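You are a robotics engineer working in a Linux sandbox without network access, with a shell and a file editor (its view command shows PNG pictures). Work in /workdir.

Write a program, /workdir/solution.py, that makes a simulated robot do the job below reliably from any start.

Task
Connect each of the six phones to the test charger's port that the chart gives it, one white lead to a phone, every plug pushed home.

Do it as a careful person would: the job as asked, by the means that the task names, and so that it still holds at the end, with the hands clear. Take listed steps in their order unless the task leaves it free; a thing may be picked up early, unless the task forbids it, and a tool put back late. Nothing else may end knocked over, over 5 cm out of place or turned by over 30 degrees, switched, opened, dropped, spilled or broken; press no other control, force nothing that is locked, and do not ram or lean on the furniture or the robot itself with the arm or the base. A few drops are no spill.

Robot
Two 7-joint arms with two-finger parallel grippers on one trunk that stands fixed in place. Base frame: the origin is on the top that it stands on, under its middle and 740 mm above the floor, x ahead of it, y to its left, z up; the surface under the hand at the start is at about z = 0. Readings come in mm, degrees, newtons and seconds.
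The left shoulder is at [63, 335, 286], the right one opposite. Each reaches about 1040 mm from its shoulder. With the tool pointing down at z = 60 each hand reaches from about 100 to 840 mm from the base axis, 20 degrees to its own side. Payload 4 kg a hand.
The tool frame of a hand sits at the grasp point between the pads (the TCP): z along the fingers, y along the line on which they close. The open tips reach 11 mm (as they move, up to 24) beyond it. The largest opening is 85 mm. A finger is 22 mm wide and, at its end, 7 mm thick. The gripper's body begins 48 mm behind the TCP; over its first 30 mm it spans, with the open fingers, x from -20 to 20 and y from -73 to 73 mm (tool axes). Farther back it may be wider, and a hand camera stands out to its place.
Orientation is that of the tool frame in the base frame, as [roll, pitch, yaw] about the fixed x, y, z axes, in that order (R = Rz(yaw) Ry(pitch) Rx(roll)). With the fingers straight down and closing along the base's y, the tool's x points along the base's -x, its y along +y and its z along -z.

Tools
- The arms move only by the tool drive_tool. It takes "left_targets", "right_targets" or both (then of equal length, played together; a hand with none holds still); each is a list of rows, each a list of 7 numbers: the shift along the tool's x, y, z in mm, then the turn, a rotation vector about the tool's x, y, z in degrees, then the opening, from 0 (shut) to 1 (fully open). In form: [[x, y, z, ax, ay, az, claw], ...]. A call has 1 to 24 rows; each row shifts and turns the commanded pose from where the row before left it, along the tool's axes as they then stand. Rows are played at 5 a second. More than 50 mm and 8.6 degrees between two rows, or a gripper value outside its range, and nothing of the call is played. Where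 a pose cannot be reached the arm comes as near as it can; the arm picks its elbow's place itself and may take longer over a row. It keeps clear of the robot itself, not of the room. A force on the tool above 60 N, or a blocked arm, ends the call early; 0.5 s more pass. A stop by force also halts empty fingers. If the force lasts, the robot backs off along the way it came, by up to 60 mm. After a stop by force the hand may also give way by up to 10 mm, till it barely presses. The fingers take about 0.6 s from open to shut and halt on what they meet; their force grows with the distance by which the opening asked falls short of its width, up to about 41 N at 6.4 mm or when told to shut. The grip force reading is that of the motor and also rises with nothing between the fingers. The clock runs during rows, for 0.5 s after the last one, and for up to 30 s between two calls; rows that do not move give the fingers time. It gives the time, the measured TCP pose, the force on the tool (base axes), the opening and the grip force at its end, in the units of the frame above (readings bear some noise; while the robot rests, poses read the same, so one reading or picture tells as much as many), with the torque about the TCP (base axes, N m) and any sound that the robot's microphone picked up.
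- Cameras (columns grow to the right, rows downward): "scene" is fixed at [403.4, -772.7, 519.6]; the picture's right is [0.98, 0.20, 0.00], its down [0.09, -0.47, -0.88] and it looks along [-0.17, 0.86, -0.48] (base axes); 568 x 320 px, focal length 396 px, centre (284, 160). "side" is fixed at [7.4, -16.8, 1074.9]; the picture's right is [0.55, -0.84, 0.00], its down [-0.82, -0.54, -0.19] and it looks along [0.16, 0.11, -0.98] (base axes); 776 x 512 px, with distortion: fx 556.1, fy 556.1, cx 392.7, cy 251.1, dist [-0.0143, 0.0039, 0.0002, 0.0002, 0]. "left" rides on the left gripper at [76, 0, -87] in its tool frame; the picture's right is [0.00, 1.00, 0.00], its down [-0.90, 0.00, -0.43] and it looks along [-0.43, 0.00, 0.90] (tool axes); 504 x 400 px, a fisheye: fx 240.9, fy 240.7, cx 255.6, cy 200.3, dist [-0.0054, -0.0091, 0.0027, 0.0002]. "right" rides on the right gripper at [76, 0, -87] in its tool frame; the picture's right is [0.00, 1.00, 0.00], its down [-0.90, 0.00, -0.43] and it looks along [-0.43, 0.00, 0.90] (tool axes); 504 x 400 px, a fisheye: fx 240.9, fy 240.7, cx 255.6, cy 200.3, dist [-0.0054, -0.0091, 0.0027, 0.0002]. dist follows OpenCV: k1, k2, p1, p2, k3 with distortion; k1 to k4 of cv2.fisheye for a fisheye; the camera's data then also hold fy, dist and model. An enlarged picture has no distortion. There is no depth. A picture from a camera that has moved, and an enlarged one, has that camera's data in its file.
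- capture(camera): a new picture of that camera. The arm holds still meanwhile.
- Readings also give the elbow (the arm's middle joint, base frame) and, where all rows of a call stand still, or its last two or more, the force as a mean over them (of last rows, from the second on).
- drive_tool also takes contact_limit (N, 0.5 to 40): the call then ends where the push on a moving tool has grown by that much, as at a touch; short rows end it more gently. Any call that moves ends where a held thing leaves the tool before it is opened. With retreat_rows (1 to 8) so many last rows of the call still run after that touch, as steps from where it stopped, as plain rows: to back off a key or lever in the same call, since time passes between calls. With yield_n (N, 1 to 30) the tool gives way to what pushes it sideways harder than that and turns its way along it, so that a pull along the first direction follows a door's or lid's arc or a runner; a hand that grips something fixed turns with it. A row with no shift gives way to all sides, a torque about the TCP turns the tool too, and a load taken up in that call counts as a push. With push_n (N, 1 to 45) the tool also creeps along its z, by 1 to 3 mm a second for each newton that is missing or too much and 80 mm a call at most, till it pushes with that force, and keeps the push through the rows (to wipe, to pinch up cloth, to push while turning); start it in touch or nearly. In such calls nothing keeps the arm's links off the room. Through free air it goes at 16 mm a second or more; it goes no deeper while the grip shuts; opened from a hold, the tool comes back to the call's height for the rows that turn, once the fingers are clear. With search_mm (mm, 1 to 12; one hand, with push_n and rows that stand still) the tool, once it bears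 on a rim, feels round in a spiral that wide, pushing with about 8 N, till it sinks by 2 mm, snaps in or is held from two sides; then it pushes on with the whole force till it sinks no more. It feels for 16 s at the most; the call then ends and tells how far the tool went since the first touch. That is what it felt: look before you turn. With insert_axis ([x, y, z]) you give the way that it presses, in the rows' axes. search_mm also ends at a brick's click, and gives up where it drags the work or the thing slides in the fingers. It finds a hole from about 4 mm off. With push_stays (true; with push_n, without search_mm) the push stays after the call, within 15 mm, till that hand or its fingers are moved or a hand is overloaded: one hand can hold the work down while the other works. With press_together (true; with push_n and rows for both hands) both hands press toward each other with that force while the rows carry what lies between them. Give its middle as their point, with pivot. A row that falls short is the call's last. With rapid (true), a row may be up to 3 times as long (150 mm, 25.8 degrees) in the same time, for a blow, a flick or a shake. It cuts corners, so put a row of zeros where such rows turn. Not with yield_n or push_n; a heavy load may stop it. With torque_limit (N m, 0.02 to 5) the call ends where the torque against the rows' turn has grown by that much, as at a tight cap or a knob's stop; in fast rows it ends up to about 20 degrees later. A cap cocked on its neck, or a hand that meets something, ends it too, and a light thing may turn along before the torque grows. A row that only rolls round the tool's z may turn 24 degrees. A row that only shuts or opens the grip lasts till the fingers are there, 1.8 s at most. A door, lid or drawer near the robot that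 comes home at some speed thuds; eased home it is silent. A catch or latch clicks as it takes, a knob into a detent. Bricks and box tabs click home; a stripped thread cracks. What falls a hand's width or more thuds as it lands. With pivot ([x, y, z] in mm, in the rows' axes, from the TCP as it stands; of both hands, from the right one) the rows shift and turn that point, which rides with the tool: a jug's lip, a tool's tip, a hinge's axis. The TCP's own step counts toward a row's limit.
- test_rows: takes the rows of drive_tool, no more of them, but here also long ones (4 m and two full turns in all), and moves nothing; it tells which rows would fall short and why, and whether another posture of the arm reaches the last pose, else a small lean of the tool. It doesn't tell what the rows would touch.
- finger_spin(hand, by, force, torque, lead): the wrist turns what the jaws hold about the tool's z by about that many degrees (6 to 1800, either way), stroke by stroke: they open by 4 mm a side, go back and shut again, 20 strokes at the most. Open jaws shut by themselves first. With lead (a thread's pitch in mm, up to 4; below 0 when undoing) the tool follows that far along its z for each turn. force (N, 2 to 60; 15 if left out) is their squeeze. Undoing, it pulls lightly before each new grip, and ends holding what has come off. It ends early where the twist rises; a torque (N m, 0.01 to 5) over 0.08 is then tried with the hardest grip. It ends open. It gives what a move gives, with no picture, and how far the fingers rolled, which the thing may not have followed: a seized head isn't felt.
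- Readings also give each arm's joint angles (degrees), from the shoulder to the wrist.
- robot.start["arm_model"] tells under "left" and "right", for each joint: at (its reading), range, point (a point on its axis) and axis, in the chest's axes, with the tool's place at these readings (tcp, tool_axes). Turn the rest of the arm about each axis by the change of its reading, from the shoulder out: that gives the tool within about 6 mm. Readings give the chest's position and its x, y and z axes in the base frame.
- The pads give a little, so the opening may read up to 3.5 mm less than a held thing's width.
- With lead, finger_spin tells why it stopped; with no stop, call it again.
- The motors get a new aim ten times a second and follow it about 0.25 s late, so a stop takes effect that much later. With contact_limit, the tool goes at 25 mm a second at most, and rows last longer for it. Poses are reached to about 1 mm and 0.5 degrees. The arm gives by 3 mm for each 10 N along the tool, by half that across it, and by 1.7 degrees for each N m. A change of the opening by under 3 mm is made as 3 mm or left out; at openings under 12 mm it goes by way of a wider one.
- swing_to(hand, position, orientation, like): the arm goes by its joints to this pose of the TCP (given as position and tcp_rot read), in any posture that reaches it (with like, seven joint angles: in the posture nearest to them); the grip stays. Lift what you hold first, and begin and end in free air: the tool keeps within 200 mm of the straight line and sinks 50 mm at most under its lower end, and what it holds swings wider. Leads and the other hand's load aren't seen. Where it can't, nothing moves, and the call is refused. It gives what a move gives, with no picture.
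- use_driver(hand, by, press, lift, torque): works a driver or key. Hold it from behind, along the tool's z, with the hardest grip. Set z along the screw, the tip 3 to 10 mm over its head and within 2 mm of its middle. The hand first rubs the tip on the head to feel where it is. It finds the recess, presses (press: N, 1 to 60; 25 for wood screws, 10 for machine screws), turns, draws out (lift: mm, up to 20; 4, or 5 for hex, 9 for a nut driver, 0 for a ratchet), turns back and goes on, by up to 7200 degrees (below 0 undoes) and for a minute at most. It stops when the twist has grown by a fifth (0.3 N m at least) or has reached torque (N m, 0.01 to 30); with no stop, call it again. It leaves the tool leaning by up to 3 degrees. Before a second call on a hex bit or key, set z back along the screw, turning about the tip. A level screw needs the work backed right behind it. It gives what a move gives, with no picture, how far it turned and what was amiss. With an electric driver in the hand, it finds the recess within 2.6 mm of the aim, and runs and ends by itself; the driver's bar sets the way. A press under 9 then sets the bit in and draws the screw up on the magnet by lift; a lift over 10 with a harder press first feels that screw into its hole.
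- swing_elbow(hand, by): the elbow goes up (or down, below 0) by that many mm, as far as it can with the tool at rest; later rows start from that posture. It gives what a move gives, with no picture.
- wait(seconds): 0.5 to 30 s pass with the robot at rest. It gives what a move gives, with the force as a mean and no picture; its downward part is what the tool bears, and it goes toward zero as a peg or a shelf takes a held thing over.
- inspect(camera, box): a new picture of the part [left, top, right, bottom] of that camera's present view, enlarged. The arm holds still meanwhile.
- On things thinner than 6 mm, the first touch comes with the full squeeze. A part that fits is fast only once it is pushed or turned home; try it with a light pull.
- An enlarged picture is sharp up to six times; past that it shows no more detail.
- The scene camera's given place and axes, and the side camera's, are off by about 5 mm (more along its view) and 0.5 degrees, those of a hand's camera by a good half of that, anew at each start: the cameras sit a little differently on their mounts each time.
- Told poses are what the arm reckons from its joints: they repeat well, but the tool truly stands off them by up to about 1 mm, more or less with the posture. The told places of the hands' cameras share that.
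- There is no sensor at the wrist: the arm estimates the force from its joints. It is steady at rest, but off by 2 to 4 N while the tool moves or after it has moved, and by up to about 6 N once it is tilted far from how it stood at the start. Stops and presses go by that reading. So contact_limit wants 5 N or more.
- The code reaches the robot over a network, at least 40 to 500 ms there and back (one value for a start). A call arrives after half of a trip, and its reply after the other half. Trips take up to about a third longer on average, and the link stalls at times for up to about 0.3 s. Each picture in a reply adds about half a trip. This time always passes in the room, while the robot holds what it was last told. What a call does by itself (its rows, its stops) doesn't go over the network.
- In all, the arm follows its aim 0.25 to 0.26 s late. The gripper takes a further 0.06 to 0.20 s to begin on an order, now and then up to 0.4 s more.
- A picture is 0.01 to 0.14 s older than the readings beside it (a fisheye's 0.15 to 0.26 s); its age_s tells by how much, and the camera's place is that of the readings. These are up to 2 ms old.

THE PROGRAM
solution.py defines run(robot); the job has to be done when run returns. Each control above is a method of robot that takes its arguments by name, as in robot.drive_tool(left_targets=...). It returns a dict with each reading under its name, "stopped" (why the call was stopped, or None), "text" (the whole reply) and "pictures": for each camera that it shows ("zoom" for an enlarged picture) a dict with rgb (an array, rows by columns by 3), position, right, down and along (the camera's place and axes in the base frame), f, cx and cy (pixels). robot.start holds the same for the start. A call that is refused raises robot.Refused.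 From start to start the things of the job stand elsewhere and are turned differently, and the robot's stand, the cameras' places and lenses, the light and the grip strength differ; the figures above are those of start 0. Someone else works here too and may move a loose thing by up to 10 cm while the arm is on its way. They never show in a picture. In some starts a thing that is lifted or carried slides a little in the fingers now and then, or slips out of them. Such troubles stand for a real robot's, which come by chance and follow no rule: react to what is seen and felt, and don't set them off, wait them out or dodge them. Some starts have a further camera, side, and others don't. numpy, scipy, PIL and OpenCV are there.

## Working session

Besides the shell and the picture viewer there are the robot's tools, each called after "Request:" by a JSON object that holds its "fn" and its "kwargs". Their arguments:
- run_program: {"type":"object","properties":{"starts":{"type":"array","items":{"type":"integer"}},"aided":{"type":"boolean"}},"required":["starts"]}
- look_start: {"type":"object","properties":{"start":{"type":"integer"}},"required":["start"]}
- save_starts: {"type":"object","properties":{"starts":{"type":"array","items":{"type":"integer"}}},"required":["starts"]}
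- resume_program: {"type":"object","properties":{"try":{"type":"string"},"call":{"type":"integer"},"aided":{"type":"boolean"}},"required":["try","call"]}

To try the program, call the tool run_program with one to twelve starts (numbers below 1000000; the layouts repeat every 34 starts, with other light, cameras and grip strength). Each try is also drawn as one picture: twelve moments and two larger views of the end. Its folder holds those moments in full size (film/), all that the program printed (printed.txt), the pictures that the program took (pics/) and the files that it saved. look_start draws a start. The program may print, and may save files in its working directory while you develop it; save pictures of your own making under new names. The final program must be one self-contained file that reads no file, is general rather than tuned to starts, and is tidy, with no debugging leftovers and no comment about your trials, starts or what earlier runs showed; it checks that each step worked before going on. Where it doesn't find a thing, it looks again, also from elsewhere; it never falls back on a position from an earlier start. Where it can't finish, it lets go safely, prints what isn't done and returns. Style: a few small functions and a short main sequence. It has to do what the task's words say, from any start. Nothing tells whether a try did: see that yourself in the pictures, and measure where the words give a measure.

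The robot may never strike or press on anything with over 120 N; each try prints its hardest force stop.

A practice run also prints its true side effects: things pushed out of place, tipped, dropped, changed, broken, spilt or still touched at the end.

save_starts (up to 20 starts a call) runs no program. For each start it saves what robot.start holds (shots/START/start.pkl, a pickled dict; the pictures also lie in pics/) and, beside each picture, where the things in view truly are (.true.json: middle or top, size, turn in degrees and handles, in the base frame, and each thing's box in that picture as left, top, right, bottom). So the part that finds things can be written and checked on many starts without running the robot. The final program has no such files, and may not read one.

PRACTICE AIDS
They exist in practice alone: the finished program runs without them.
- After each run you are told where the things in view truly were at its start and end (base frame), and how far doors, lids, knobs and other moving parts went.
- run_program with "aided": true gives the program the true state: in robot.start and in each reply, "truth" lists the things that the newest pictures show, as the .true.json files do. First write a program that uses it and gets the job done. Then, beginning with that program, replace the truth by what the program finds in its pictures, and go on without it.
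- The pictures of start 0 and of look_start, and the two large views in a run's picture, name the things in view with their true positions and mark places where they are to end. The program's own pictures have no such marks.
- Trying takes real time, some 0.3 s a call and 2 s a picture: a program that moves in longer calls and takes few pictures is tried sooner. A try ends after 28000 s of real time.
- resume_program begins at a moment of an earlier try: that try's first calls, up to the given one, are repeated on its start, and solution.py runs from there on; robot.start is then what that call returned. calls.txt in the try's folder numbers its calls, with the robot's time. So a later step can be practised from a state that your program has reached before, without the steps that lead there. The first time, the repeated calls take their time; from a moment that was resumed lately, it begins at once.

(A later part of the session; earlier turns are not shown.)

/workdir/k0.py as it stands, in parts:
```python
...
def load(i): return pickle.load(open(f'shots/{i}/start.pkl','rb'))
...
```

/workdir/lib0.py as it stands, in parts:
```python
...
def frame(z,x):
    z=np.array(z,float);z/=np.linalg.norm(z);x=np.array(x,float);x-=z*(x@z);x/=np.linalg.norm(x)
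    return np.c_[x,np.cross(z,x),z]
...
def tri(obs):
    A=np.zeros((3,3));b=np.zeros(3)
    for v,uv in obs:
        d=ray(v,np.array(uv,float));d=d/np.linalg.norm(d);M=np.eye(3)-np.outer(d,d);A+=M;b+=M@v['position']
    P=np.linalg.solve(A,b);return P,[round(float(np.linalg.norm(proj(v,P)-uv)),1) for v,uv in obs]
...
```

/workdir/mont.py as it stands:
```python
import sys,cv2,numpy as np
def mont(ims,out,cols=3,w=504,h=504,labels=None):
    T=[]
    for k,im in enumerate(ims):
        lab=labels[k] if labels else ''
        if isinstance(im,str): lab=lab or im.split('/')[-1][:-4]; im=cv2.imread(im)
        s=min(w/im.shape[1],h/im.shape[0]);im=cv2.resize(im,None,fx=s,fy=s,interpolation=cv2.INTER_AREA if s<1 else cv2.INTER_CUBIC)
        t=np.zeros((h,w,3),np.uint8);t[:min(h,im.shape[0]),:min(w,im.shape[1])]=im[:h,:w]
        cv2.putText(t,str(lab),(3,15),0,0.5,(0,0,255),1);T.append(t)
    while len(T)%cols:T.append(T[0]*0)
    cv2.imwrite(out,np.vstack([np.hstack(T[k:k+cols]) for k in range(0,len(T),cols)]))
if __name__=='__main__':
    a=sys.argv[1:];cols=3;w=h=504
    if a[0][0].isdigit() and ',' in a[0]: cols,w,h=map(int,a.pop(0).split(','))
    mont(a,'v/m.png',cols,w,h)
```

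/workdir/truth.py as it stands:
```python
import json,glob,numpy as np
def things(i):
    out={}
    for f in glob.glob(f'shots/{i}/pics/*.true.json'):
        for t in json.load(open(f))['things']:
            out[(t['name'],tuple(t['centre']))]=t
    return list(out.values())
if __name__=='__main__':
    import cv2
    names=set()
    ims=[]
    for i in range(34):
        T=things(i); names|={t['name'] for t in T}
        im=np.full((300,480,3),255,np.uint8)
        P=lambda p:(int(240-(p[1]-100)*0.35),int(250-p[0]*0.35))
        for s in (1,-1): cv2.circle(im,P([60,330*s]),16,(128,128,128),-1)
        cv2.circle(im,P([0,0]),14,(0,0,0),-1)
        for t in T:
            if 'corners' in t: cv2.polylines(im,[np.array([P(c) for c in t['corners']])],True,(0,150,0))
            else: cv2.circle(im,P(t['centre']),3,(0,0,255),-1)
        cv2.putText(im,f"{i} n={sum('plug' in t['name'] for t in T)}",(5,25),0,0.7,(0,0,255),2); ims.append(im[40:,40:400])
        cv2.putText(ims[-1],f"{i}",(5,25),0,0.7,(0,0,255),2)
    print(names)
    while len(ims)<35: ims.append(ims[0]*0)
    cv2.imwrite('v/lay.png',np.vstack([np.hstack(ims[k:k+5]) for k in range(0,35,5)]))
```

View /workdir/v/m.png

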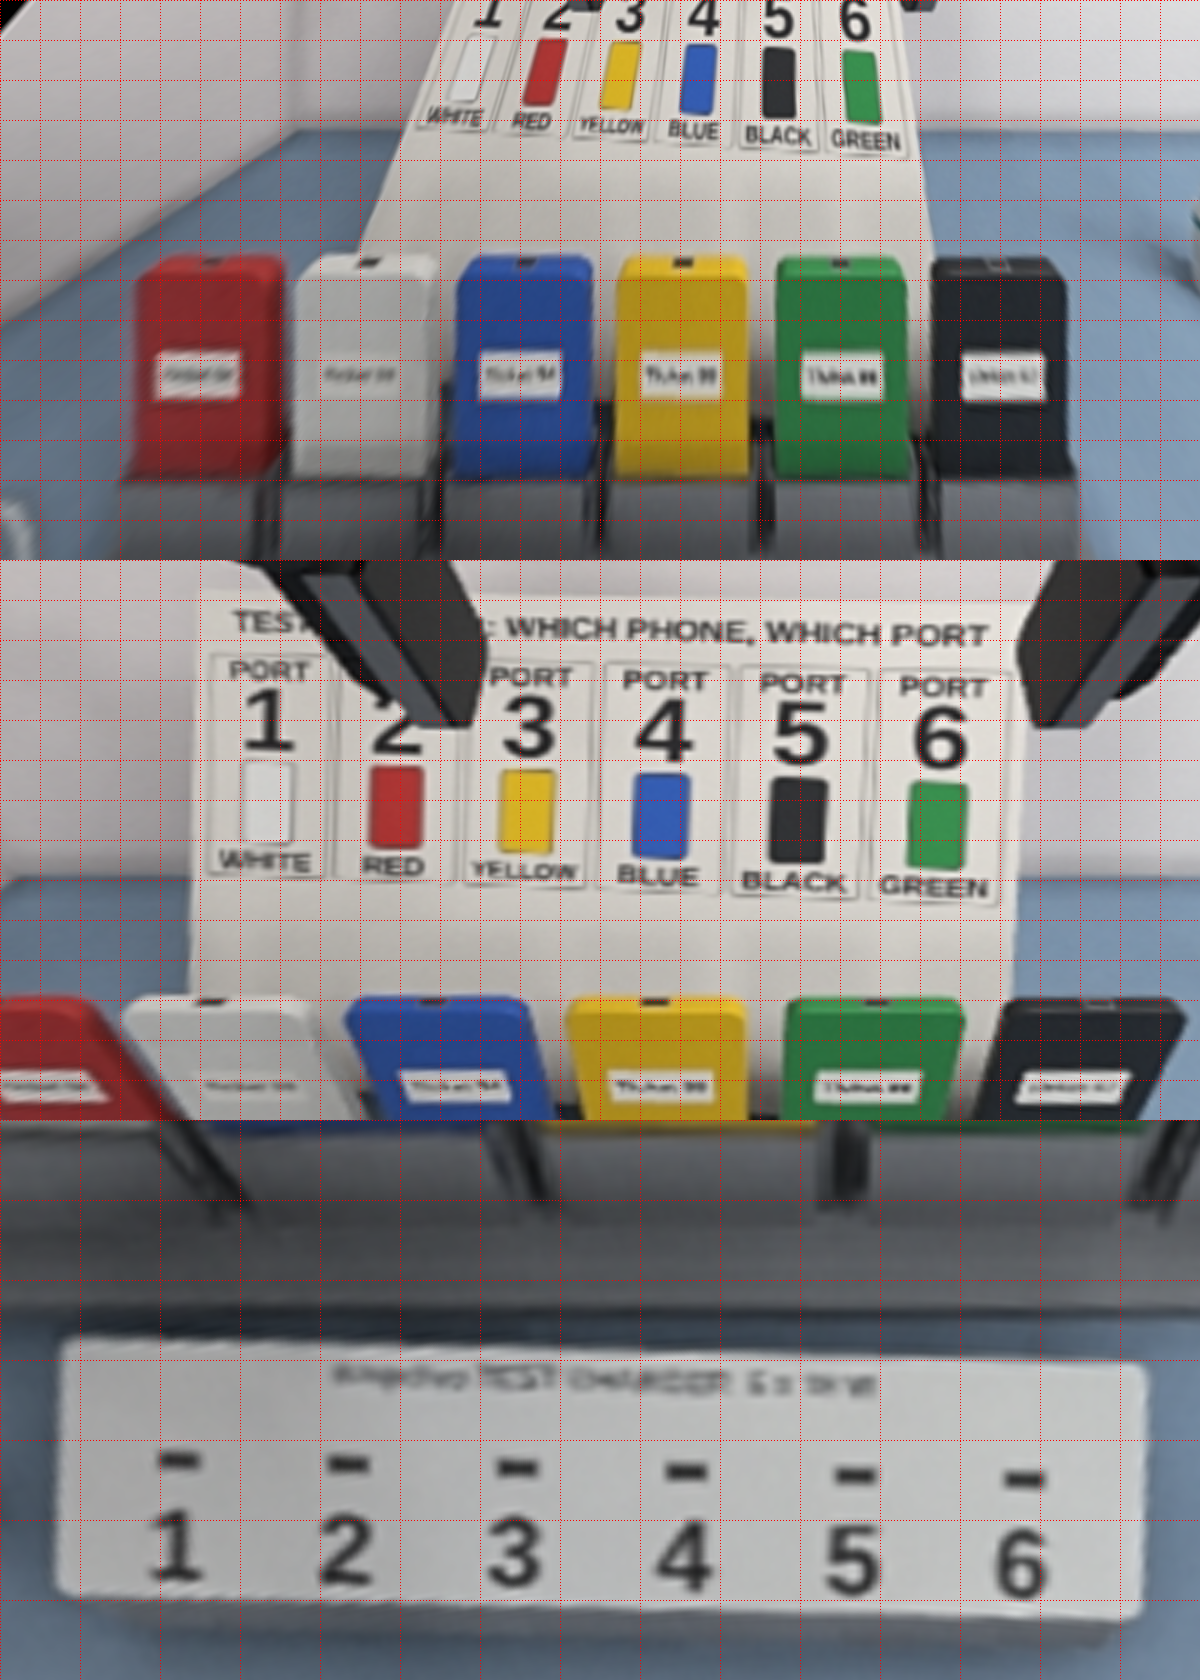

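```bash
cd /workdir && python3 - <<'E'
import pickle,cv2,numpy as np
from lib0 import *
for i in (0,1,4,10,11):
  d=pickle.load(open(f'runs/014_start{i}/survey.pkl','rb'))
  out=[]
  for name,f in (('green',lambda L:L[...,1]-np.maximum(L[...,0],L[...,2])>.25),('blue',lambda L:L[...,2]-L[...,1]>.45),('red',lambda L:L[...,0]-L[...,1]>.7)):
    obs=[]
    for h in('left','right'):
        v=d['front',h]['pic'];L=np.log(v['rgb'].astype(np.float32)+8);m=f(L).astype(np.uint8);m[:170]=0
        n,lab,st,c=cv2.connectedComponentsWithStats(m)
        k=[j for j in range(1,n) if 60<st[j,4]<700 and st[j,3]>st[j,2]]
        if k: obs.append((v,c[max(k,key=lambda j:st[j,4])]))
    if len(obs)==2: out.append((name,*tri(obs)))
  print(i,out)
E
```

```text
0 [('green', array([ 537.92, -119.93,  156.57]), [0.8, 1.1]), ('blue', array([548.46,  14.27, 155.52]), [0.8, 0.9]), ('red', array([559.49, 149.51, 154.77]), [0.8, 0.8])]
1 [('green', array([602.87, -28.74, 153.55]), [0.6, 0.7]), ('blue', array([600.63, 108.17, 155.08]), [1.0, 1.0]), ('red', array([598.09, 243.15, 156.89]), [1.3, 1.2])]
4 [('green', array([597.26, -22.26, 156.85]), [0.3, 0.3]), ('blue', array([596.31, 111.9 , 155.38]), [0.2, 0.3]), ('red', array([596.26, 247.06, 154.58]), [0.3, 0.3])]
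10 [('green', array([ 584.01, -119.77,  155.94]), [0.6, 0.9]), ('blue', array([588.2 ,  14.66, 153.78]), [0.7, 0.9]), ('red', array([591.56, 149.67, 152.09]), [0.7, 0.8])]
11 [('green', array([607.93, 137.13, 149.42]), [1.1, 1.2]), ('blue', array([604.43, 273.54, 149.55]), [1.1, 1.0]), ('red', array([600.49, 409.68, 148.79]), [0.9, 0.7])]
```

```bash
cd /workdir && cat > src/20_view.py <<'E'


# ---------------------------------------------------------------- pictures

class View:
    """A hand camera's picture, sampled at points of the base frame."""

    def __init__(self, picture, error=0.0):
        self.picture = picture
        self.position = np.array(picture["position"], float) + error
        self.axes = np.column_stack([picture["right"], picture["down"], picture["along"]])
        self.colour = np.log(picture["rgb"].astype(np.float32) + 8)
        self.grey = self.colour.mean(2)

    def pixel(self, points):
        picture = self.picture
        x, y, z = np.moveaxis((points - self.position) @ self.axes, -1, 0)
        if picture.get("model") == "fisheye":
            radius = np.hypot(x, y) + 1e-9
            angle = np.arctan2(radius, z)
            scale = angle * np.polyval([*picture["dist"][::-1], 1], angle ** 2) / radius
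        else:
            scale = 1 / np.maximum(z, 1e-3)
        return np.stack([picture["cx"] + picture["f"] * x * scale,
                         picture["cy"] + picture.get("fy", picture["f"]) * y * scale], -1)

    def sample(self, image, points):
        """The image's values at a two-dimensional array of points."""
        return cv2.remap(image, self.pixel(points).astype(np.float32), None, cv2.INTER_LINEAR,
                         borderMode=cv2.BORDER_REPLICATE)

    def reader(self, image, plane=np.eye(4)):
        """A function that reads the image at a thing's points, for many places (x, y, turn) of it on a plane."""
        def read(places, points):
            x, y, turn = places.T[:, :, None]
            flat = x + 1j * y + np.exp(1j * np.radians(turn)) * (points[:, 0] + 1j * points[:, 1])
            spots = np.stack(np.broadcast_arrays(flat.real, flat.imag, points[:, 2]), -1)
            return self.sample(image, spots @ plane[:3, :3].T + plane[:3, 3])
        return read


def grid(*ranges):
    return np.stack(np.meshgrid(*ranges, indexing="ij"), -1).reshape(-1, len(ranges)).astype(float)


def best_fit(score, guess, spans, counts):
    """The parameters near a guess that score highest, by ever finer grids, and their score."""
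    guess, spans, counts = (np.array(value, float) for value in (guess, spans, counts))
    for _ in range(4):
        trials = guess + grid(*(np.linspace(-span, span, 2 * int(count) + 1) for span, count in zip(spans, counts)))
        scores = np.concatenate([score(part) for part in np.array_split(trials, len(trials) // 4000 + 1)])
        guess, spans, counts = trials[scores.argmax()], spans / np.maximum(counts, 1), np.minimum(counts, 3)
    return guess, scores.max()


def contrast(first, second, enough=0.5):
    return np.minimum(np.linalg.norm(first - second, axis=-1), enough).mean(1)


def find_phones(view):
    """The place of the row of phones, how well it fits, and the phones' colours from left to right."""
    read = view.reader(view.colour)

    def score(places):
        face = lambda across, height: read(places, grid([-4], PHONES + across, [height]))
        middle = face(0, 125)
        edges = contrast(middle, face(38, 125)) + contrast(middle, face(-38, 125)) + contrast(middle, face(0, 158))
        flaws = sum(contrast(middle, face(*spot)) for spot in ((27, 125), (-27, 125), (15, 138), (0, 70), (0, 50)))
        return edges + contrast(middle, face(0, 84)) + contrast(middle, face(0, 101)) - flaws

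    place, fit = best_fit(score, [430, 200, 0], [70, 300, 8], [10, 50, 4])
    return place, fit, np.median(read(place[None], grid([-4], PHONES, range(114, 136, 3))).reshape(6, -1, 3), 1)


def find_chart(view, phones):
    """How well the chart behind the phones fits, and its colours from port 1 on."""
    read = view.reader(view.colour)

    def row(places, across, height):
        return read(places, grid([0.62 * height], COLUMNS + across, [154 + height]))

    def score(places):
        middle, paper = row(places, 0, 0), np.maximum(row(places, 21, 0), row(places, -21, 0))
        digits = np.min([row(places, across, height) for across in (-4, 4) for height in (34, 44)], 0)
        flaws = sum(contrast(middle, row(places, *spot)) for spot in ((9, 15), (-9, 15), (9, -15), (-9, -15)))
        return 2 * contrast(middle, paper) + contrast(digits, paper) - flaws

    place, fit = best_fit(score, phones + [160, 0, 0], [70, 110, 12], [12, 22, 5])
    return fit, np.median([row(place[None], across, height)[0] for across in (-5, 5) for height in (-10, 0, 10)], 0)


def find_charger(view, phones):
    """The place of the charger's row of ports, and how well it fits."""
    read = view.reader(view.grey)

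    def score(places):
        top = lambda ahead, across: read(places, grid(ahead, across, [CHARGER_TOP])).mean(1)
        light = top([-27, 0, 15], np.r_[PORTS + 21, -126])
        return 2 * light - (top([0], PORTS) + top([-22], PORTS)) / 2 - (top([-39, 37], PORTS) + top([0], [-141, 141])) / 2

    return best_fit(score, phones - [100, 0, 0], [70, 100, 21], [18, 20, 7])


def pair_up(chart, phones):
    """For each port, the number from the left of the phone that has its colour."""
    chart, phones = (colours - colours.mean(0) for colours in (chart, phones))
    return linear_sum_assignment(((chart[:, None] - phones) ** 2).sum(2))[1]
E
cat > src/10_head.py <<'E'
"""Connects each phone to the charger port that the chart gives it.

A lead lies flat, but its plugs go in upright.  So the right hand takes a plug
across its front and passes it to the left hand, which takes it from behind and
plugs it in.  The lead's other plug is caught while it hangs from the left hand.

Lengths are in mm and angles in degrees.  Poses are 4 x 4 matrices.  A plug's
frame lies in the middle of its body, with z toward its tip and y across its width.
"""
import cv2
import numpy as np
from scipy.optimize import linear_sum_assignment
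from scipy.spatial.transform import Rotation

LEFT, RIGHT = "left", "right"

# Offsets from the middle of their row, from left to right, which is from port 1 to port 6.
PORTS, PHONES, COLUMNS = (pitch * np.linspace(2.5, -2.5, 6) for pitch in (42, 80, 67.5))
CHARGER_TOP, PHONE_TOP = 35, 145
E
cat > tst.py <<'E'
import pickle,time
exec(open('src/10_head.py').read()+open('src/20_view.py').read())
np.set_printoptions(precision=1,suppress=True,linewidth=200)
for i in range(12):
  d=pickle.load(open(f'runs/014_start{i}/survey.pkl','rb'))
  for h in ('right','left'):
    t=time.time();v=View(d['front',h]['pic'])
    p,f,c=find_phones(v);f2,c2=find_chart(v,p);ch,f3=find_charger(v,p)
    print(i,h[0],p,round(f,2),'chart',round(f2,2),pair_up(c2,c),'ch',ch,round(f3,2),round(time.time()-t,1))
E
python3 tst.py
```

```text
0 r [418.1  46.    0. ] 1.86 chart 1.16 [1 0 3 2 5 4] ch [332.8  22.7  -1.1] 1.51 0.3
0 l [419.1  40.2  -0.1] 1.78 chart 0.92 [1 0 3 2 5 4] ch [324.2  15.8 -18.3] 1.4 0.3
1 r [468.4 100.2   0.6] 1.73 chart 0.83 [1 0 3 2 5 4] ch [373.7 113.6  -9.3] 1.31 0.3
1 l [467.9  94.2   0. ] 1.57 chart 0.73 [1 0 3 2 5 4] ch [372.9 108.1  -9.6] 1.24 0.3
2 r [465.8  -4.7  -0.1] 1.75 chart 0.93 [0 3 2 5 4 1] ch [353.1 -26.9   1. ] 1.23 0.3
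2 l [467.6  -5.3  -0.3] 1.82 chart 0.82 [1 0 3 2 5 4] ch [332.7 -24.2 -12.5] 1.34 0.3
3 r [468.9 319.3   0.7] 1.35 chart 0.91 [1 3 4 2 0 5] ch [368.  362.1  20.7] 1.2 0.3
3 l [467.9 394.    0. ] 1.84 chart 1.02 [1 0 3 2 5 4] ch [370.9 400.7  11.2] 1.76 0.3
4 r [471.5  95.1   0.1] 1.85 chart 0.68 [5 2 4 0 3 1] ch [377.4  96.   -0.2] 1.09 0.3
4 l [469.9  89.3   0.1] 1.78 chart 0.95 [1 0 3 2 5 4] ch [374.   89.   -0.3] 1.67 0.3
5 r [414.2  43.1   0. ] 1.94 chart 0.87 [4 5 2 3 1 0] ch [336.4  77.2  -5.9] 1.86 0.3
5 l [356.4 -29.1   6.8] 0.75 chart 1.09 [1 2 3 5 4 0] ch [326.1  -7.1  -5.9] 1.3 0.3
6 r [470.2  44.4   0.2] 1.91 chart 0.8 [0 3 2 5 4 1] ch [368.7  48.3   7.4] 1.54 0.3
6 l [467.6  46.2   0.1] 1.87 chart 0.91 [1 0 3 2 5 4] ch [366.2  49.    7.8] 1.5 0.3
7 r [472.   -5.6   0.4] 1.86 chart 1.0 [1 0 3 2 5 4] ch [393.9 -16.7   3.3] 1.53 0.3
7 l [468.4  -3.6   0.3] 1.78 chart 0.66 [0 3 2 5 4 1] ch [392.1 -14.5   3.1] 1.49 0.3
8 r [471.   -7.3  -0.5] 1.92 chart 0.94 [4 1 0 3 2 5] ch [363.8   5.3  -3.2] 1.4 0.3
8 l [466.6  -9.1  -0.1] 1.71 chart 0.59 [4 1 0 3 2 5] ch [350.7 -87.3  -6.3] 1.21 0.3
9 r [467.1  -2.2   0.1] 1.82 chart 0.96 [1 0 3 2 5 4] ch [366.6  -7.   13. ] 1.17 0.3
9 l [469.9  -4.7   0. ] 1.66 chart 0.53 [5 0 3 4 1 2] ch [370.9  -7.6  12.6] 1.19 0.3
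10 r [472.8  96.2   0.4] 1.97 chart 1.18 [1 0 3 2 5 4] ch [387.6  74.   -2.7] 1.58 0.3
10 l [465.8  93.6   0.8] 1.88 chart 0.8 [0 3 2 5 4 1] ch [381.5  72.8  -2.7] 1.57 0.3
11 r [467.6 289.3  -0.4] 1.71 chart 0.62 [1 0 3 2 5 4] ch [357.4 307.9  -0.4] 1.12 0.4
11 l [464.7 298.9   0.4] 1.53 chart 0.9 [1 0 3 2 5 4] ch [355.1 309.4  -1.1] 1.38 0.3
```

```bash
cd /workdir && cat > tst.py <<'E'
import pickle,time,sys
exec(open('src/10_head.py').read()+open('src/20_view.py').read())
from mont import mont
np.set_printoptions(precision=1,suppress=True,linewidth=200)
ims=[]
for i in range(12):
  d=pickle.load(open(f'runs/014_start{i}/survey.pkl','rb'))
  for h in ('right','left'):
    if i==5 and h=='left': continue
    t=time.time();v=View(d['front',h]['pic'])
    p,f,c=find_phones(v);f2,c2=find_chart(v,p);ch,f3=find_charger(v,p)
    print(i,h[0],p,round(f,2),'chart',round(f2,2),pair_up(c2,c),'ch',ch,round(f3,2),round(time.time()-t,1))
    Z,Y=np.meshgrid(np.arange(110,-70,-1.),np.arange(300,-300,-1.),indexing='ij')
    ims.append(v.sample(v.picture['rgb'],np.stack([p[0]+135+.62*Z,p[1]+Y,154+Z],-1))[...,::-1])
mont(ims,'v/m.png',3,600,180)
E
python3 tst.py >/dev/null
```

```text
(no output)
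```

View /workdir/v/m.png

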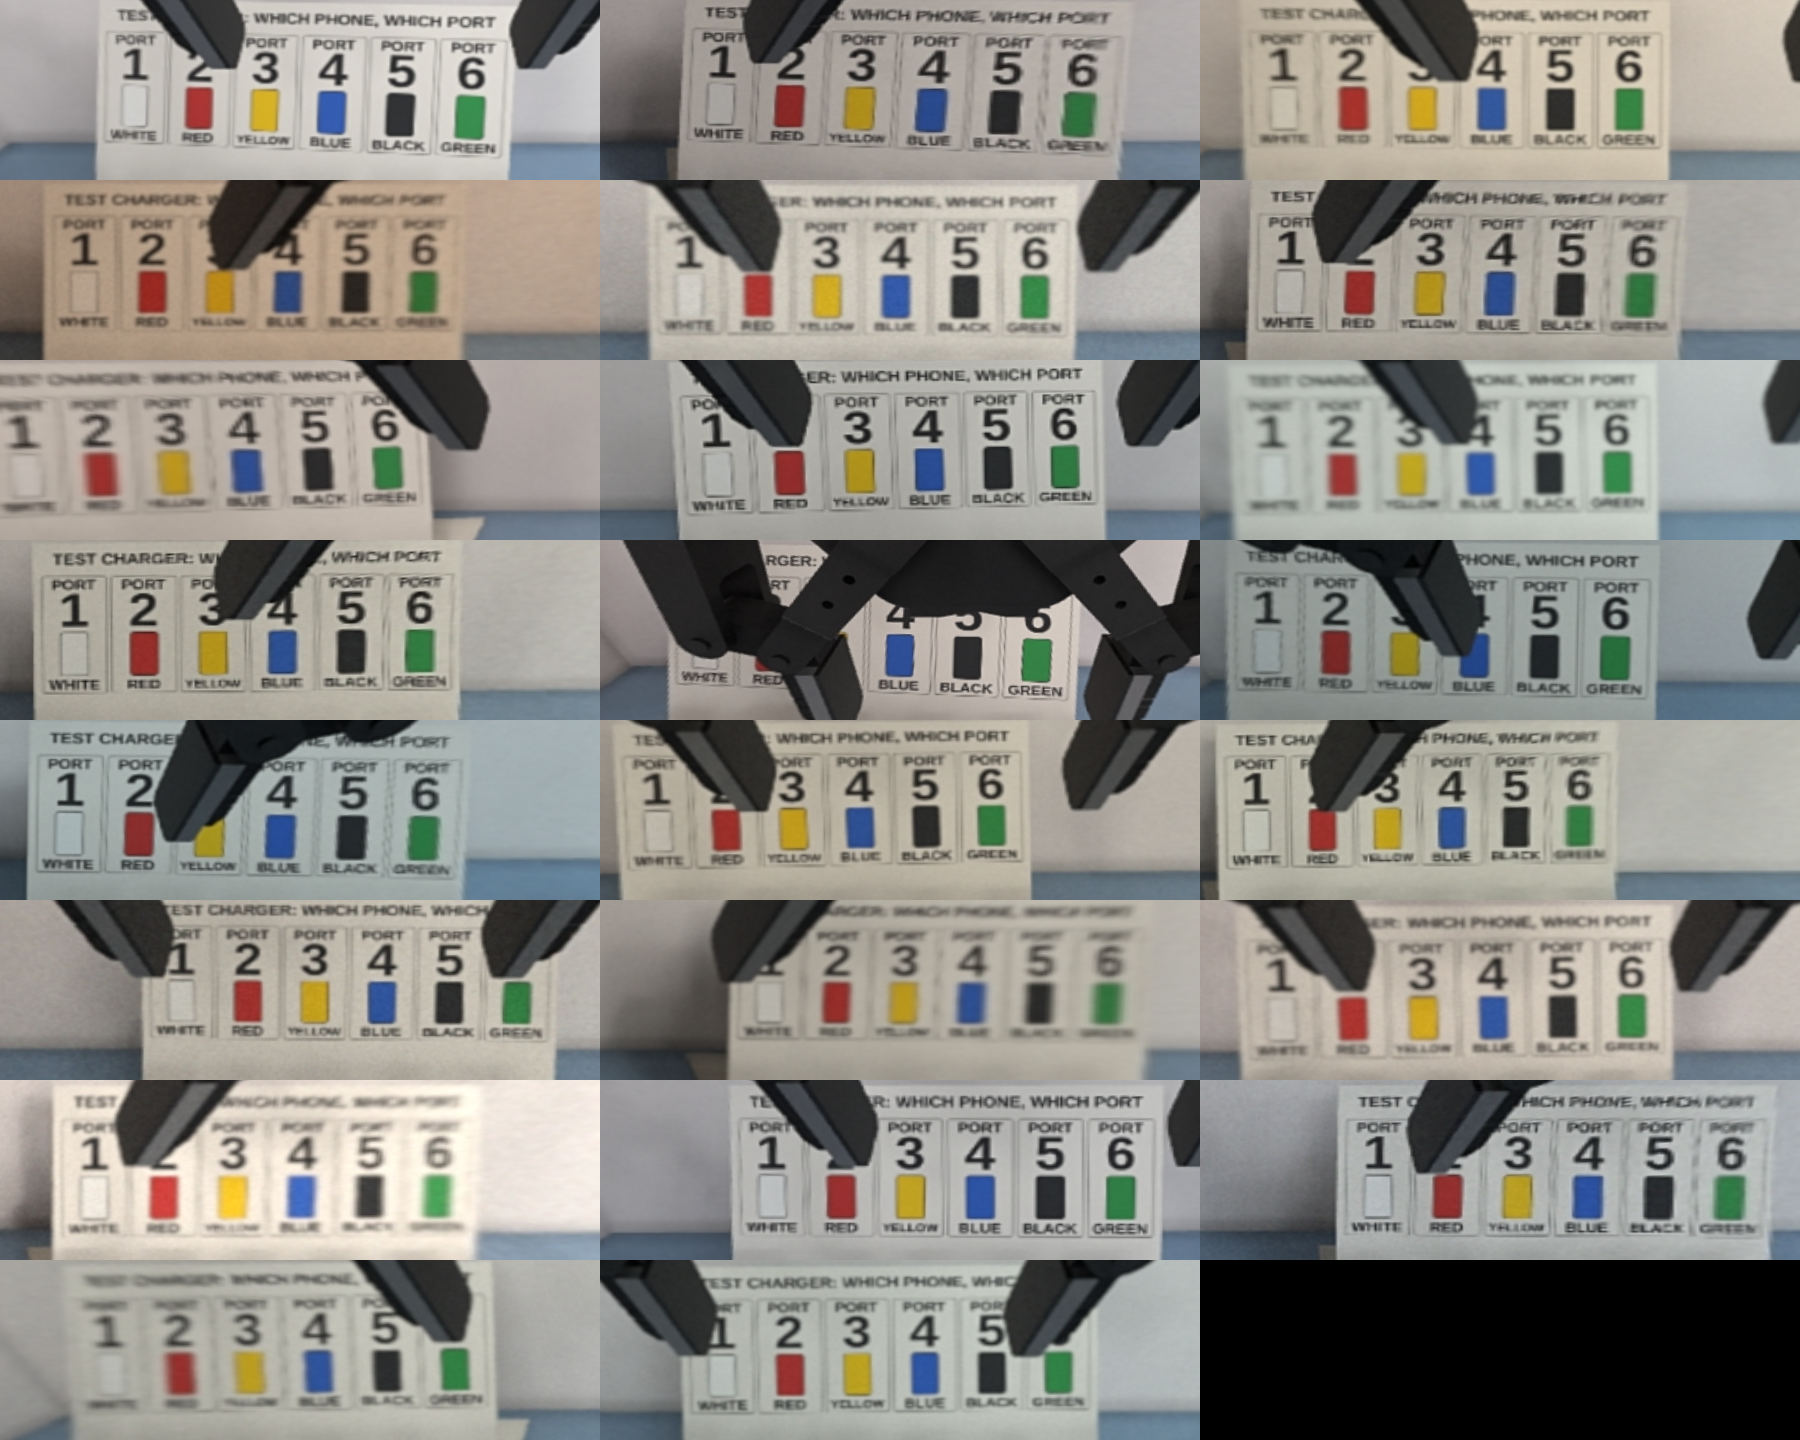

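```bash
cd /workdir && python3 - <<'E'
s=open('src/20_view.py').read()
a=s.index('def find_phones');b=s.index('def pair_up')
s=s[:a]+'''def find_phones(view):
    """The place of the row of phones, how well it fits, and the phones' colours from left to right."""
    read = view.reader(view.colour)

    def score(places):
        face = lambda across, height: read(places, grid([-4], PHONES + across, [height]))
        middle = face(0, 125)
        edges = sum(contrast(middle, face(*spot)) for spot in ((38, 125), (-38, 125), (0, 158), (0, 84), (0, 101)))
        flaws = sum(contrast(middle, face(*spot)) for spot in ((27, 125), (-27, 125), (15, 138), (0, 70), (0, 50)))
        return edges - flaws

    place, fit = best_fit(score, [450, 200, 0], [90, 300, 6], [18, 75, 2])
    return place, fit, np.median(read(place[None], grid([-4], PHONES, range(114, 136, 3))).reshape(6, -1, 3), 1)


def find_chart(view, phones):
    """How well the chart behind the phones fits, and its colours from port 1 on."""
    read = view.reader(view.colour)

    def row(places, across, height):
        return read(places, grid([0.62 * height], COLUMNS + across, [154 + height]))

    def score(places):
        middle, paper = row(places, 0, 0), np.maximum(row(places, 21, 0), row(places, -21, 0))
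        words = np.mean([paper - row(places, across, -30) for across in (-12, -4, 4, 12)], (0, 3))
        flaws = sum(contrast(middle, row(places, *spot)) for spot in ((8, 13), (-8, 13), (8, -13), (-8, -13)))
        return 2 * contrast(middle, paper) + 2 * np.minimum(words.min(1), 0.2) - flaws - contrast(paper, row(places, 0, -50))

    place, fit = best_fit(score, phones + [135, 0, 0], [50, 110, 9], [12, 28, 5])
    return fit, np.median([row(place[None], across, height)[0] for across in (-5, 5) for height in (-10, 0, 10)], 0)


def find_charger(view, phones):
    """The place of the charger's row of ports, and how well it fits."""
    read = view.reader(view.grey)

    def score(places):
        def darker(ahead, across):
            return np.minimum(light - read(places, grid(ahead, across, [CHARGER_TOP])), 0.4).mean(1)

        blank = read(places, grid([-28, 0, 14], np.r_[PORTS + 21, -126], [CHARGER_TOP]))
        light = blank.mean(1, keepdims=True)
        return (darker([0], PORTS) + darker([-22], PORTS) + darker([-39], PORTS) + darker([37], PORTS)
                + darker([-15, 15], [-141, 141]) - 4 * blank.std(1))

    return best_fit(score, phones - [100, 0, 0], [70, 100, 21], [23, 25, 10])


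'''+s[b:]
open('src/20_view.py','w').write(s)
E
python3 tst.py
```

```text
0 r [418.1  46.1   0. ] 1.86 chart 1.05 [1 0 3 2 5 4] ch [332.2  23.7  -0.2] 1.73 0.5
0 l [418.9  40.4   0. ] 1.78 chart 0.92 [1 0 3 2 5 4] ch [332.5  19.1  -0.2] 1.63 0.6
1 r [468.  100.6   0.4] 1.73 chart 0.89 [1 0 3 2 5 4] ch [374.4 113.2 -10.4] 1.66 0.5
1 l [468.   94.1   0. ] 1.57 chart 0.87 [1 0 3 2 5 4] ch [372.5 106.7  -9.1] 1.54 0.5
2 r [465.6  -4.7   0. ] 1.75 chart 0.84 [1 0 3 2 5 4] ch [354.3 -27.9   0.4] 1.86 0.5
2 l [467.8  -5.3  -0.4] 1.82 chart 0.83 [1 0 3 2 5 4] ch [355.  -24.4  -0.1] 1.78 0.5
3 r [469.3 240.1   0. ] 1.33 chart 0.64 [5 1 0 3 2 4] ch [389.3 323.4  12.9] 0.5 0.5
3 l [467.8 394.1   0. ] 1.84 chart 1.04 [1 0 3 2 5 4] ch [370.3 401.9  11.9] 1.74 0.5
4 r [472.   95.1   0.4] 1.85 chart 0.78 [1 0 3 2 5 4] ch [377.3  95.3  -0.1] 1.68 0.5
4 l [471.7  87.6   0. ] 1.79 chart 0.93 [1 0 3 2 5 4] ch [373.2  89.2   0.6] 1.63 0.5
5 r [414.1  43.7   0. ] 1.95 chart 0.58 [5 2 3 1 0 4] ch [334.   36.9  -5.8] 1.91 0.5
6 r [470.4  41.5   0. ] 1.9 chart 0.84 [1 0 3 2 5 4] ch [368.7  49.2   7.5] 1.84 0.5
6 l [468.   45.9   0. ] 1.85 chart 0.8 [1 0 3 2 5 4] ch [367.7  48.9   7.6] 1.82 0.5
7 r [470.6  -4.7   0.8] 1.85 chart 0.98 [1 0 3 2 5 4] ch [394.2 -17.6   2.5] 1.79 0.5
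7 l [468.1  -3.1   0.4] 1.77 chart 0.81 [1 0 3 2 5 4] ch [392.4 -12.3   4.4] 1.68 0.5
8 r [470.9  -7.7  -0.4] 1.91 chart 0.87 [1 0 3 2 5 4] ch [364.2   3.4  -2.6] 1.7 0.5
8 l [466.3  -8.9   0. ] 1.7 chart 0.42 [1 0 3 2 5 4] ch [360.9  -1.3  -3.7] 1.58 0.5
9 r [467.   -2.2   0. ] 1.82 chart 0.81 [1 0 3 2 5 4] ch [366.9  -7.9  13.5] 1.83 0.5
9 l [469.6  -4.4   0. ] 1.66 chart 0.41 [1 0 3 2 5 4] ch [371.1  -8.   12.2] 1.75 0.5
10 r [468.5  93.8   0. ] 1.98 chart 1.02 [1 0 3 2 5 4] ch [387.6  78.1  -1.8] 1.78 0.5
10 l [465.7  93.8   0.8] 1.88 chart 0.84 [1 0 3 2 5 4] ch [382.   72.7  -2.2] 1.68 0.5
11 r [468.9 291.4  -0.4] 1.68 chart 0.59 [1 0 3 2 5 4] ch [356.7 306.2  -1.3] 1.9 0.5
11 l [467.2 299.   -0.4] 1.55 chart 0.97 [1 0 3 2 5 4] ch [354.8 309.2  -2.1] 1.94 0.5
```

```bash
cd /workdir
python3 - <<'E'
import pickle,time,sys
exec(open('src/10_head.py').read()+open('src/20_view.py').read())
from mont import mont
ims=[]
for i in (0,1,3,4,10,11):
  d=pickle.load(open(f'runs/014_start{i}/survey.pkl','rb'))
  for h in ('right','left'):
    e=d['tips',h];v=View(e['pic']);s=e['s'];p=np.array(s[h+'_position']);R=Rotation.from_euler('xyz',s[h+'_tcp_rot'],degrees=True).as_matrix()
    Z,Y=np.meshgrid(np.arange(35,-25,-.125),np.arange(-20,20,.125),indexing='ij')
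    o=v.sample(v.picture['rgb'],p+np.stack([Y*0+11,Y,Z],-1)@R.T)[...,::-1];o=(255*(o/255)**.7).astype(np.uint8).copy()
    o[::40,::4]=(0,0,255);o[::4,::40]=(0,0,255);ims.append(o)
mont(ims,'v/m.png',6,320,480)
E
```

```text
(no output)
```

View /workdir/v/m.png

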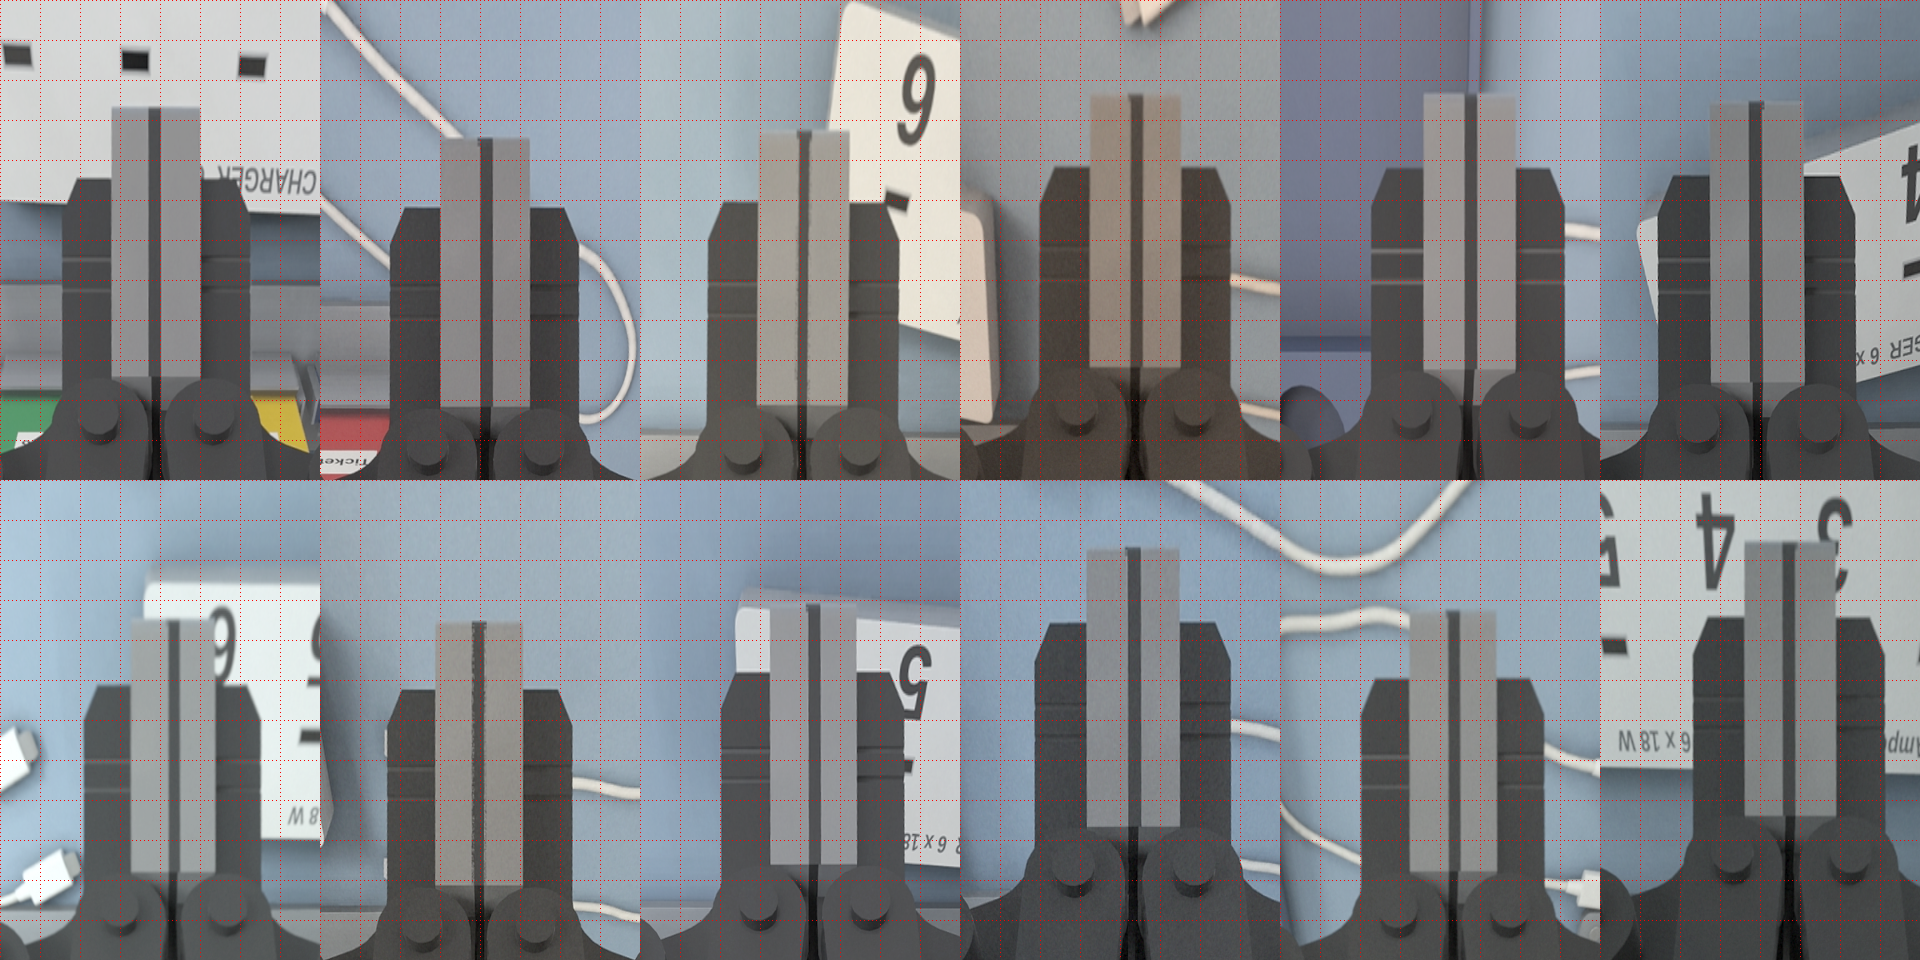

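```bash
cd /workdir && cat >> src/20_view.py <<'E'


def camera_error(view, tool):
    """How far a hand's camera stands off its told place (tool axes), from the light strips of its shut fingers."""
    def band(across, along):
        return grid([11], np.r_[across, np.negative(across)], along)

    length = np.arange(-10, 11, 4)
    edges = [(band([3.2], length), band([8.5], length)), (band([1.4], length), band([0.2], length)),
             (band([5.0], length), band([6.2], length)), (band([2, 3], [-11.5]), band([2, 3], [-12.9])),
             (band([0], [22.3]), band([0], [20.9])), (band([3.2], [-9, 18]), band([3.2], [-15, -17]))]
    grey = cv2.GaussianBlur(view.grey, (0, 0), 2)

    def score(errors):
        level = lambda points: view.sample(grey, (points - errors[:, None]) @ tool[:3, :3].T + tool[:3, 3]).mean(1)
        return sum(np.minimum(level(light) - level(dark), 0.8) for light, dark in edges)

    return best_fit(score, [0, 0, 0], [7, 6, 8], [14, 12, 10])
E
python3 - <<'E'
import pickle,time,sys
exec(open('src/10_head.py').read()+open('src/20_view.py').read())
np.set_printoptions(precision=1,suppress=True,linewidth=200)
from mont import mont
ims=[];E=[]
for i in (0,1,3,4,10,11):
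  d=pickle.load(open(f'runs/014_start{i}/survey.pkl','rb'))
  for h in ('right','left'):
    e=d['tips',h];v=View(e['pic']);s=e['s'];p=np.array(s[h+'_position']);R=Rotation.from_euler('xyz',s[h+'_tcp_rot'],degrees=True).as_matrix()
    T=np.eye(4);T[:3,:3]=R;T[:3,3]=p
    er,f=camera_error(v,T);print(i,h,er,round(f,2));v=View(e['pic'],R@er);E.append(er)
    Z,Y=np.meshgrid(np.arange(35,-25,-.25),np.arange(-20,20,.25),indexing='ij')
    o=v.sample(v.picture['rgb'],p+np.stack([Y*0+11,Y,Z],-1)@R.T)[...,::-1];o=(255*(o/255)**.7).astype(np.uint8).copy()
    o[::20,::4]=(0,0,255);o[::4,::20]=(0,0,255);ims.append(o)
print(np.mean(E,0),np.std(E,0))
mont(ims,'v/m.png',12,160,240)
E
```

```text
0 right [-0.3  0.8  0.4] 4.41
0 left [-0.2 -0.7  3.9] 4.53
1 right [-1.1 -0.3  4.8] 4.24
1 left [-0.6 -2.  -0.5] 4.44
3 right [-4.1 -3.7  5.5] 4.06
3 left [-5.4  0.4  8.1] 4.26
4 right [ 4.  -1.8 -2.5] 4.44
4 left [1.2 0.3 2.5] 4.47
10 right [ 2.5 -1.8 -1.8] 4.32
10 left [-2.3 -1.7 -1.1] 4.51
11 right [ 2.1 -1.7 -0.3] 4.35
11 left [-1.3 -3.5 -3.6] 4.55
[-0.5 -1.3  1.3] [2.6 1.4 3.5]
```

View /workdir/v/m.png

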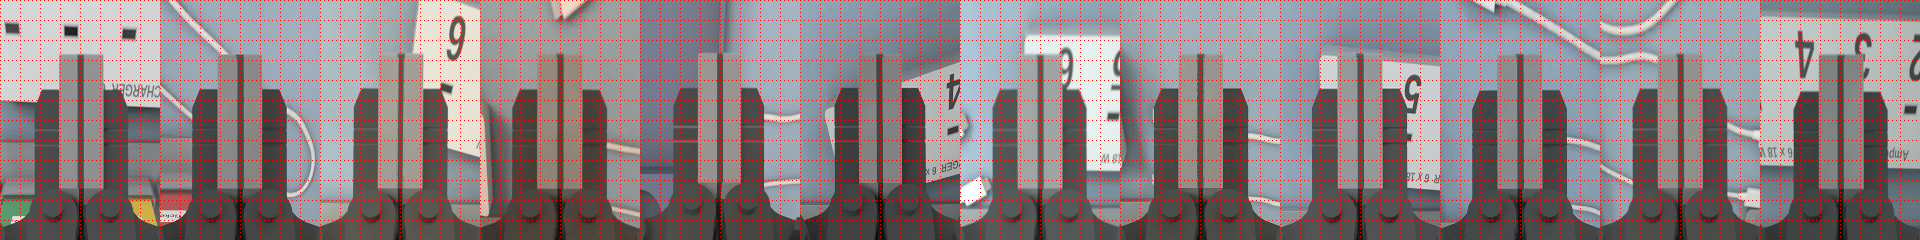

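```bash
cd /workdir && cat >> src/20_view.py <<'E'


def find_plugs(view, plane, ranges, turns=(0, 180), width=13):
    """The plugs within ranges (x, y) of a plane, as rows of x, y, the turn of the tip, and the fit; the best first."""
    read = view.reader(view.white, plane)
    outline = grid(np.arange(-31, 28, 2), np.arange(-11, 12, 2), [0])
    half = np.select([outline[:, 0] > end for end in (19, 12, -12, -19)], [-1, width / 3, width / 2, 2.7], 1.75)
    shape = np.clip((half - abs(outline[:, 1])) / 2 + 0.5, 0, 1)
    shape = (shape - shape.mean()) / np.linalg.norm(shape - shape.mean())

    def score(places):
        seen = read(places, outline)
        return seen @ shape / np.sqrt(seen.var(1) * len(shape) + 0.3)

    xs, ys = (np.arange(low, high, 2) for low, high in ranges)
    spots = grid(xs, ys, [0])
    image = read(spots, np.zeros((1, 3))).reshape(len(xs), -1) if len(spots) < 32000 else np.vstack(
        [read(grid([x], ys, [0]), np.zeros((1, 3))).T for x in xs])
    blobs = cv2.GaussianBlur(image, (0, 0), 2) - cv2.GaussianBlur(image, (0, 0), 6)
    peaks = np.flatnonzero((blobs == cv2.dilate(blobs, np.ones((13, 13)))) & (blobs > 0.07))
    plugs = []
    for peak in peaks[np.argsort(-blobs.flat[peaks])][:30]:
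        place, fit = best_fit(score, spots[peak] + [0, 0, turns[0]], [8, 8, turns[1]], [3, 3, turns[1] // 12])
        if fit > 0.6 and all(np.linalg.norm(place[:2] - other[:2]) > 10 for other in plugs):
            plugs.append(np.r_[place, fit])
    return sorted(plugs, key=lambda plug: -plug[3])
E
python3 - <<'E'
s=open('/workdir/src/20_view.py').read()
s=s.replace("""        self.grey = self.colour.mean(2)
""","""        self.grey = self.colour.mean(2)
        self.white = self.colour[..., 0] - self.colour[..., 2] + 0.3 * self.grey  # as against the blue table
""")
s=s.replace("""    image = read(spots, np.zeros((1, 3))).reshape(len(xs), -1) if len(spots) < 32000 else np.vstack(
        [read(grid([x], ys, [0]), np.zeros((1, 3))).T for x in xs])
""","""    image = read(grid(xs, [0], [0]), grid([0], ys, [0]))
""")
open('/workdir/src/20_view.py','w').write(s)
E
cat > tpl.py <<'E'
import pickle,time,sys
exec(open('src/10_head.py').read()+open('src/20_view.py').read())
np.set_printoptions(precision=2,suppress=True,linewidth=200)
from mont import mont
from truth import things
ims=[];plane=np.eye(4);plane[2,3]=4
for i in range(12):
  d=pickle.load(open(f'runs/014_start{i}/survey.pkl','rb'))
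  T=np.array([[*t['centre'][:2],t['turn']] for t in things(i) if 'plug' in t['name']])
  for h in ('right','left'):
    v=View(d['top',h]['pic']);y=v.position[1];t=time.time()
    P=find_plugs(v,plane,((30,470),(y-320,y+320)))
    good=[p for p in P if np.linalg.norm(T[:,:2]-p[:2],axis=1).min()<12]
    print(i,h[0],round(time.time()-t,1),'true',np.array([p[3] for p in good]),'other',[np.round(p,2).tolist() for p in P if not any(p is g for g in good)][:0],np.array([p[3] for p in P if not any(p is g for g in good)]))
    X,Y=np.meshgrid(np.arange(470,30,-1.),np.arange(y+320,y-320,-1.),indexing='ij')
    o=v.sample(v.picture['rgb'],np.stack([X,Y,X*0+4],-1))[...,::-1].copy()
    for p in P:
        c=np.array([y+320-p[1],470-p[0]]);e=c-25*np.array([np.sin(np.radians(p[2])),np.cos(np.radians(p[2]))])
        col=(0,0,255) if p[3]>.75 else (255,0,255)
        cv2.circle(o,tuple(c.astype(int)),4,col,-1);cv2.line(o,tuple(c.astype(int)),tuple(e.astype(int)),col,2)
    ims.append(o)
mont(ims,'v/m.png',4,480,330)
E
python3 tpl.py
```

```text
Traceback (most recent call last):
  File "/workdir/tpl.py", line 9, in <module>
    T=np.array([[*t['centre'][:2],t['turn']] for t in things(i) if 'plug' in t['name']])
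                                  ~^^^^^^^^
KeyError: 'turn'
```

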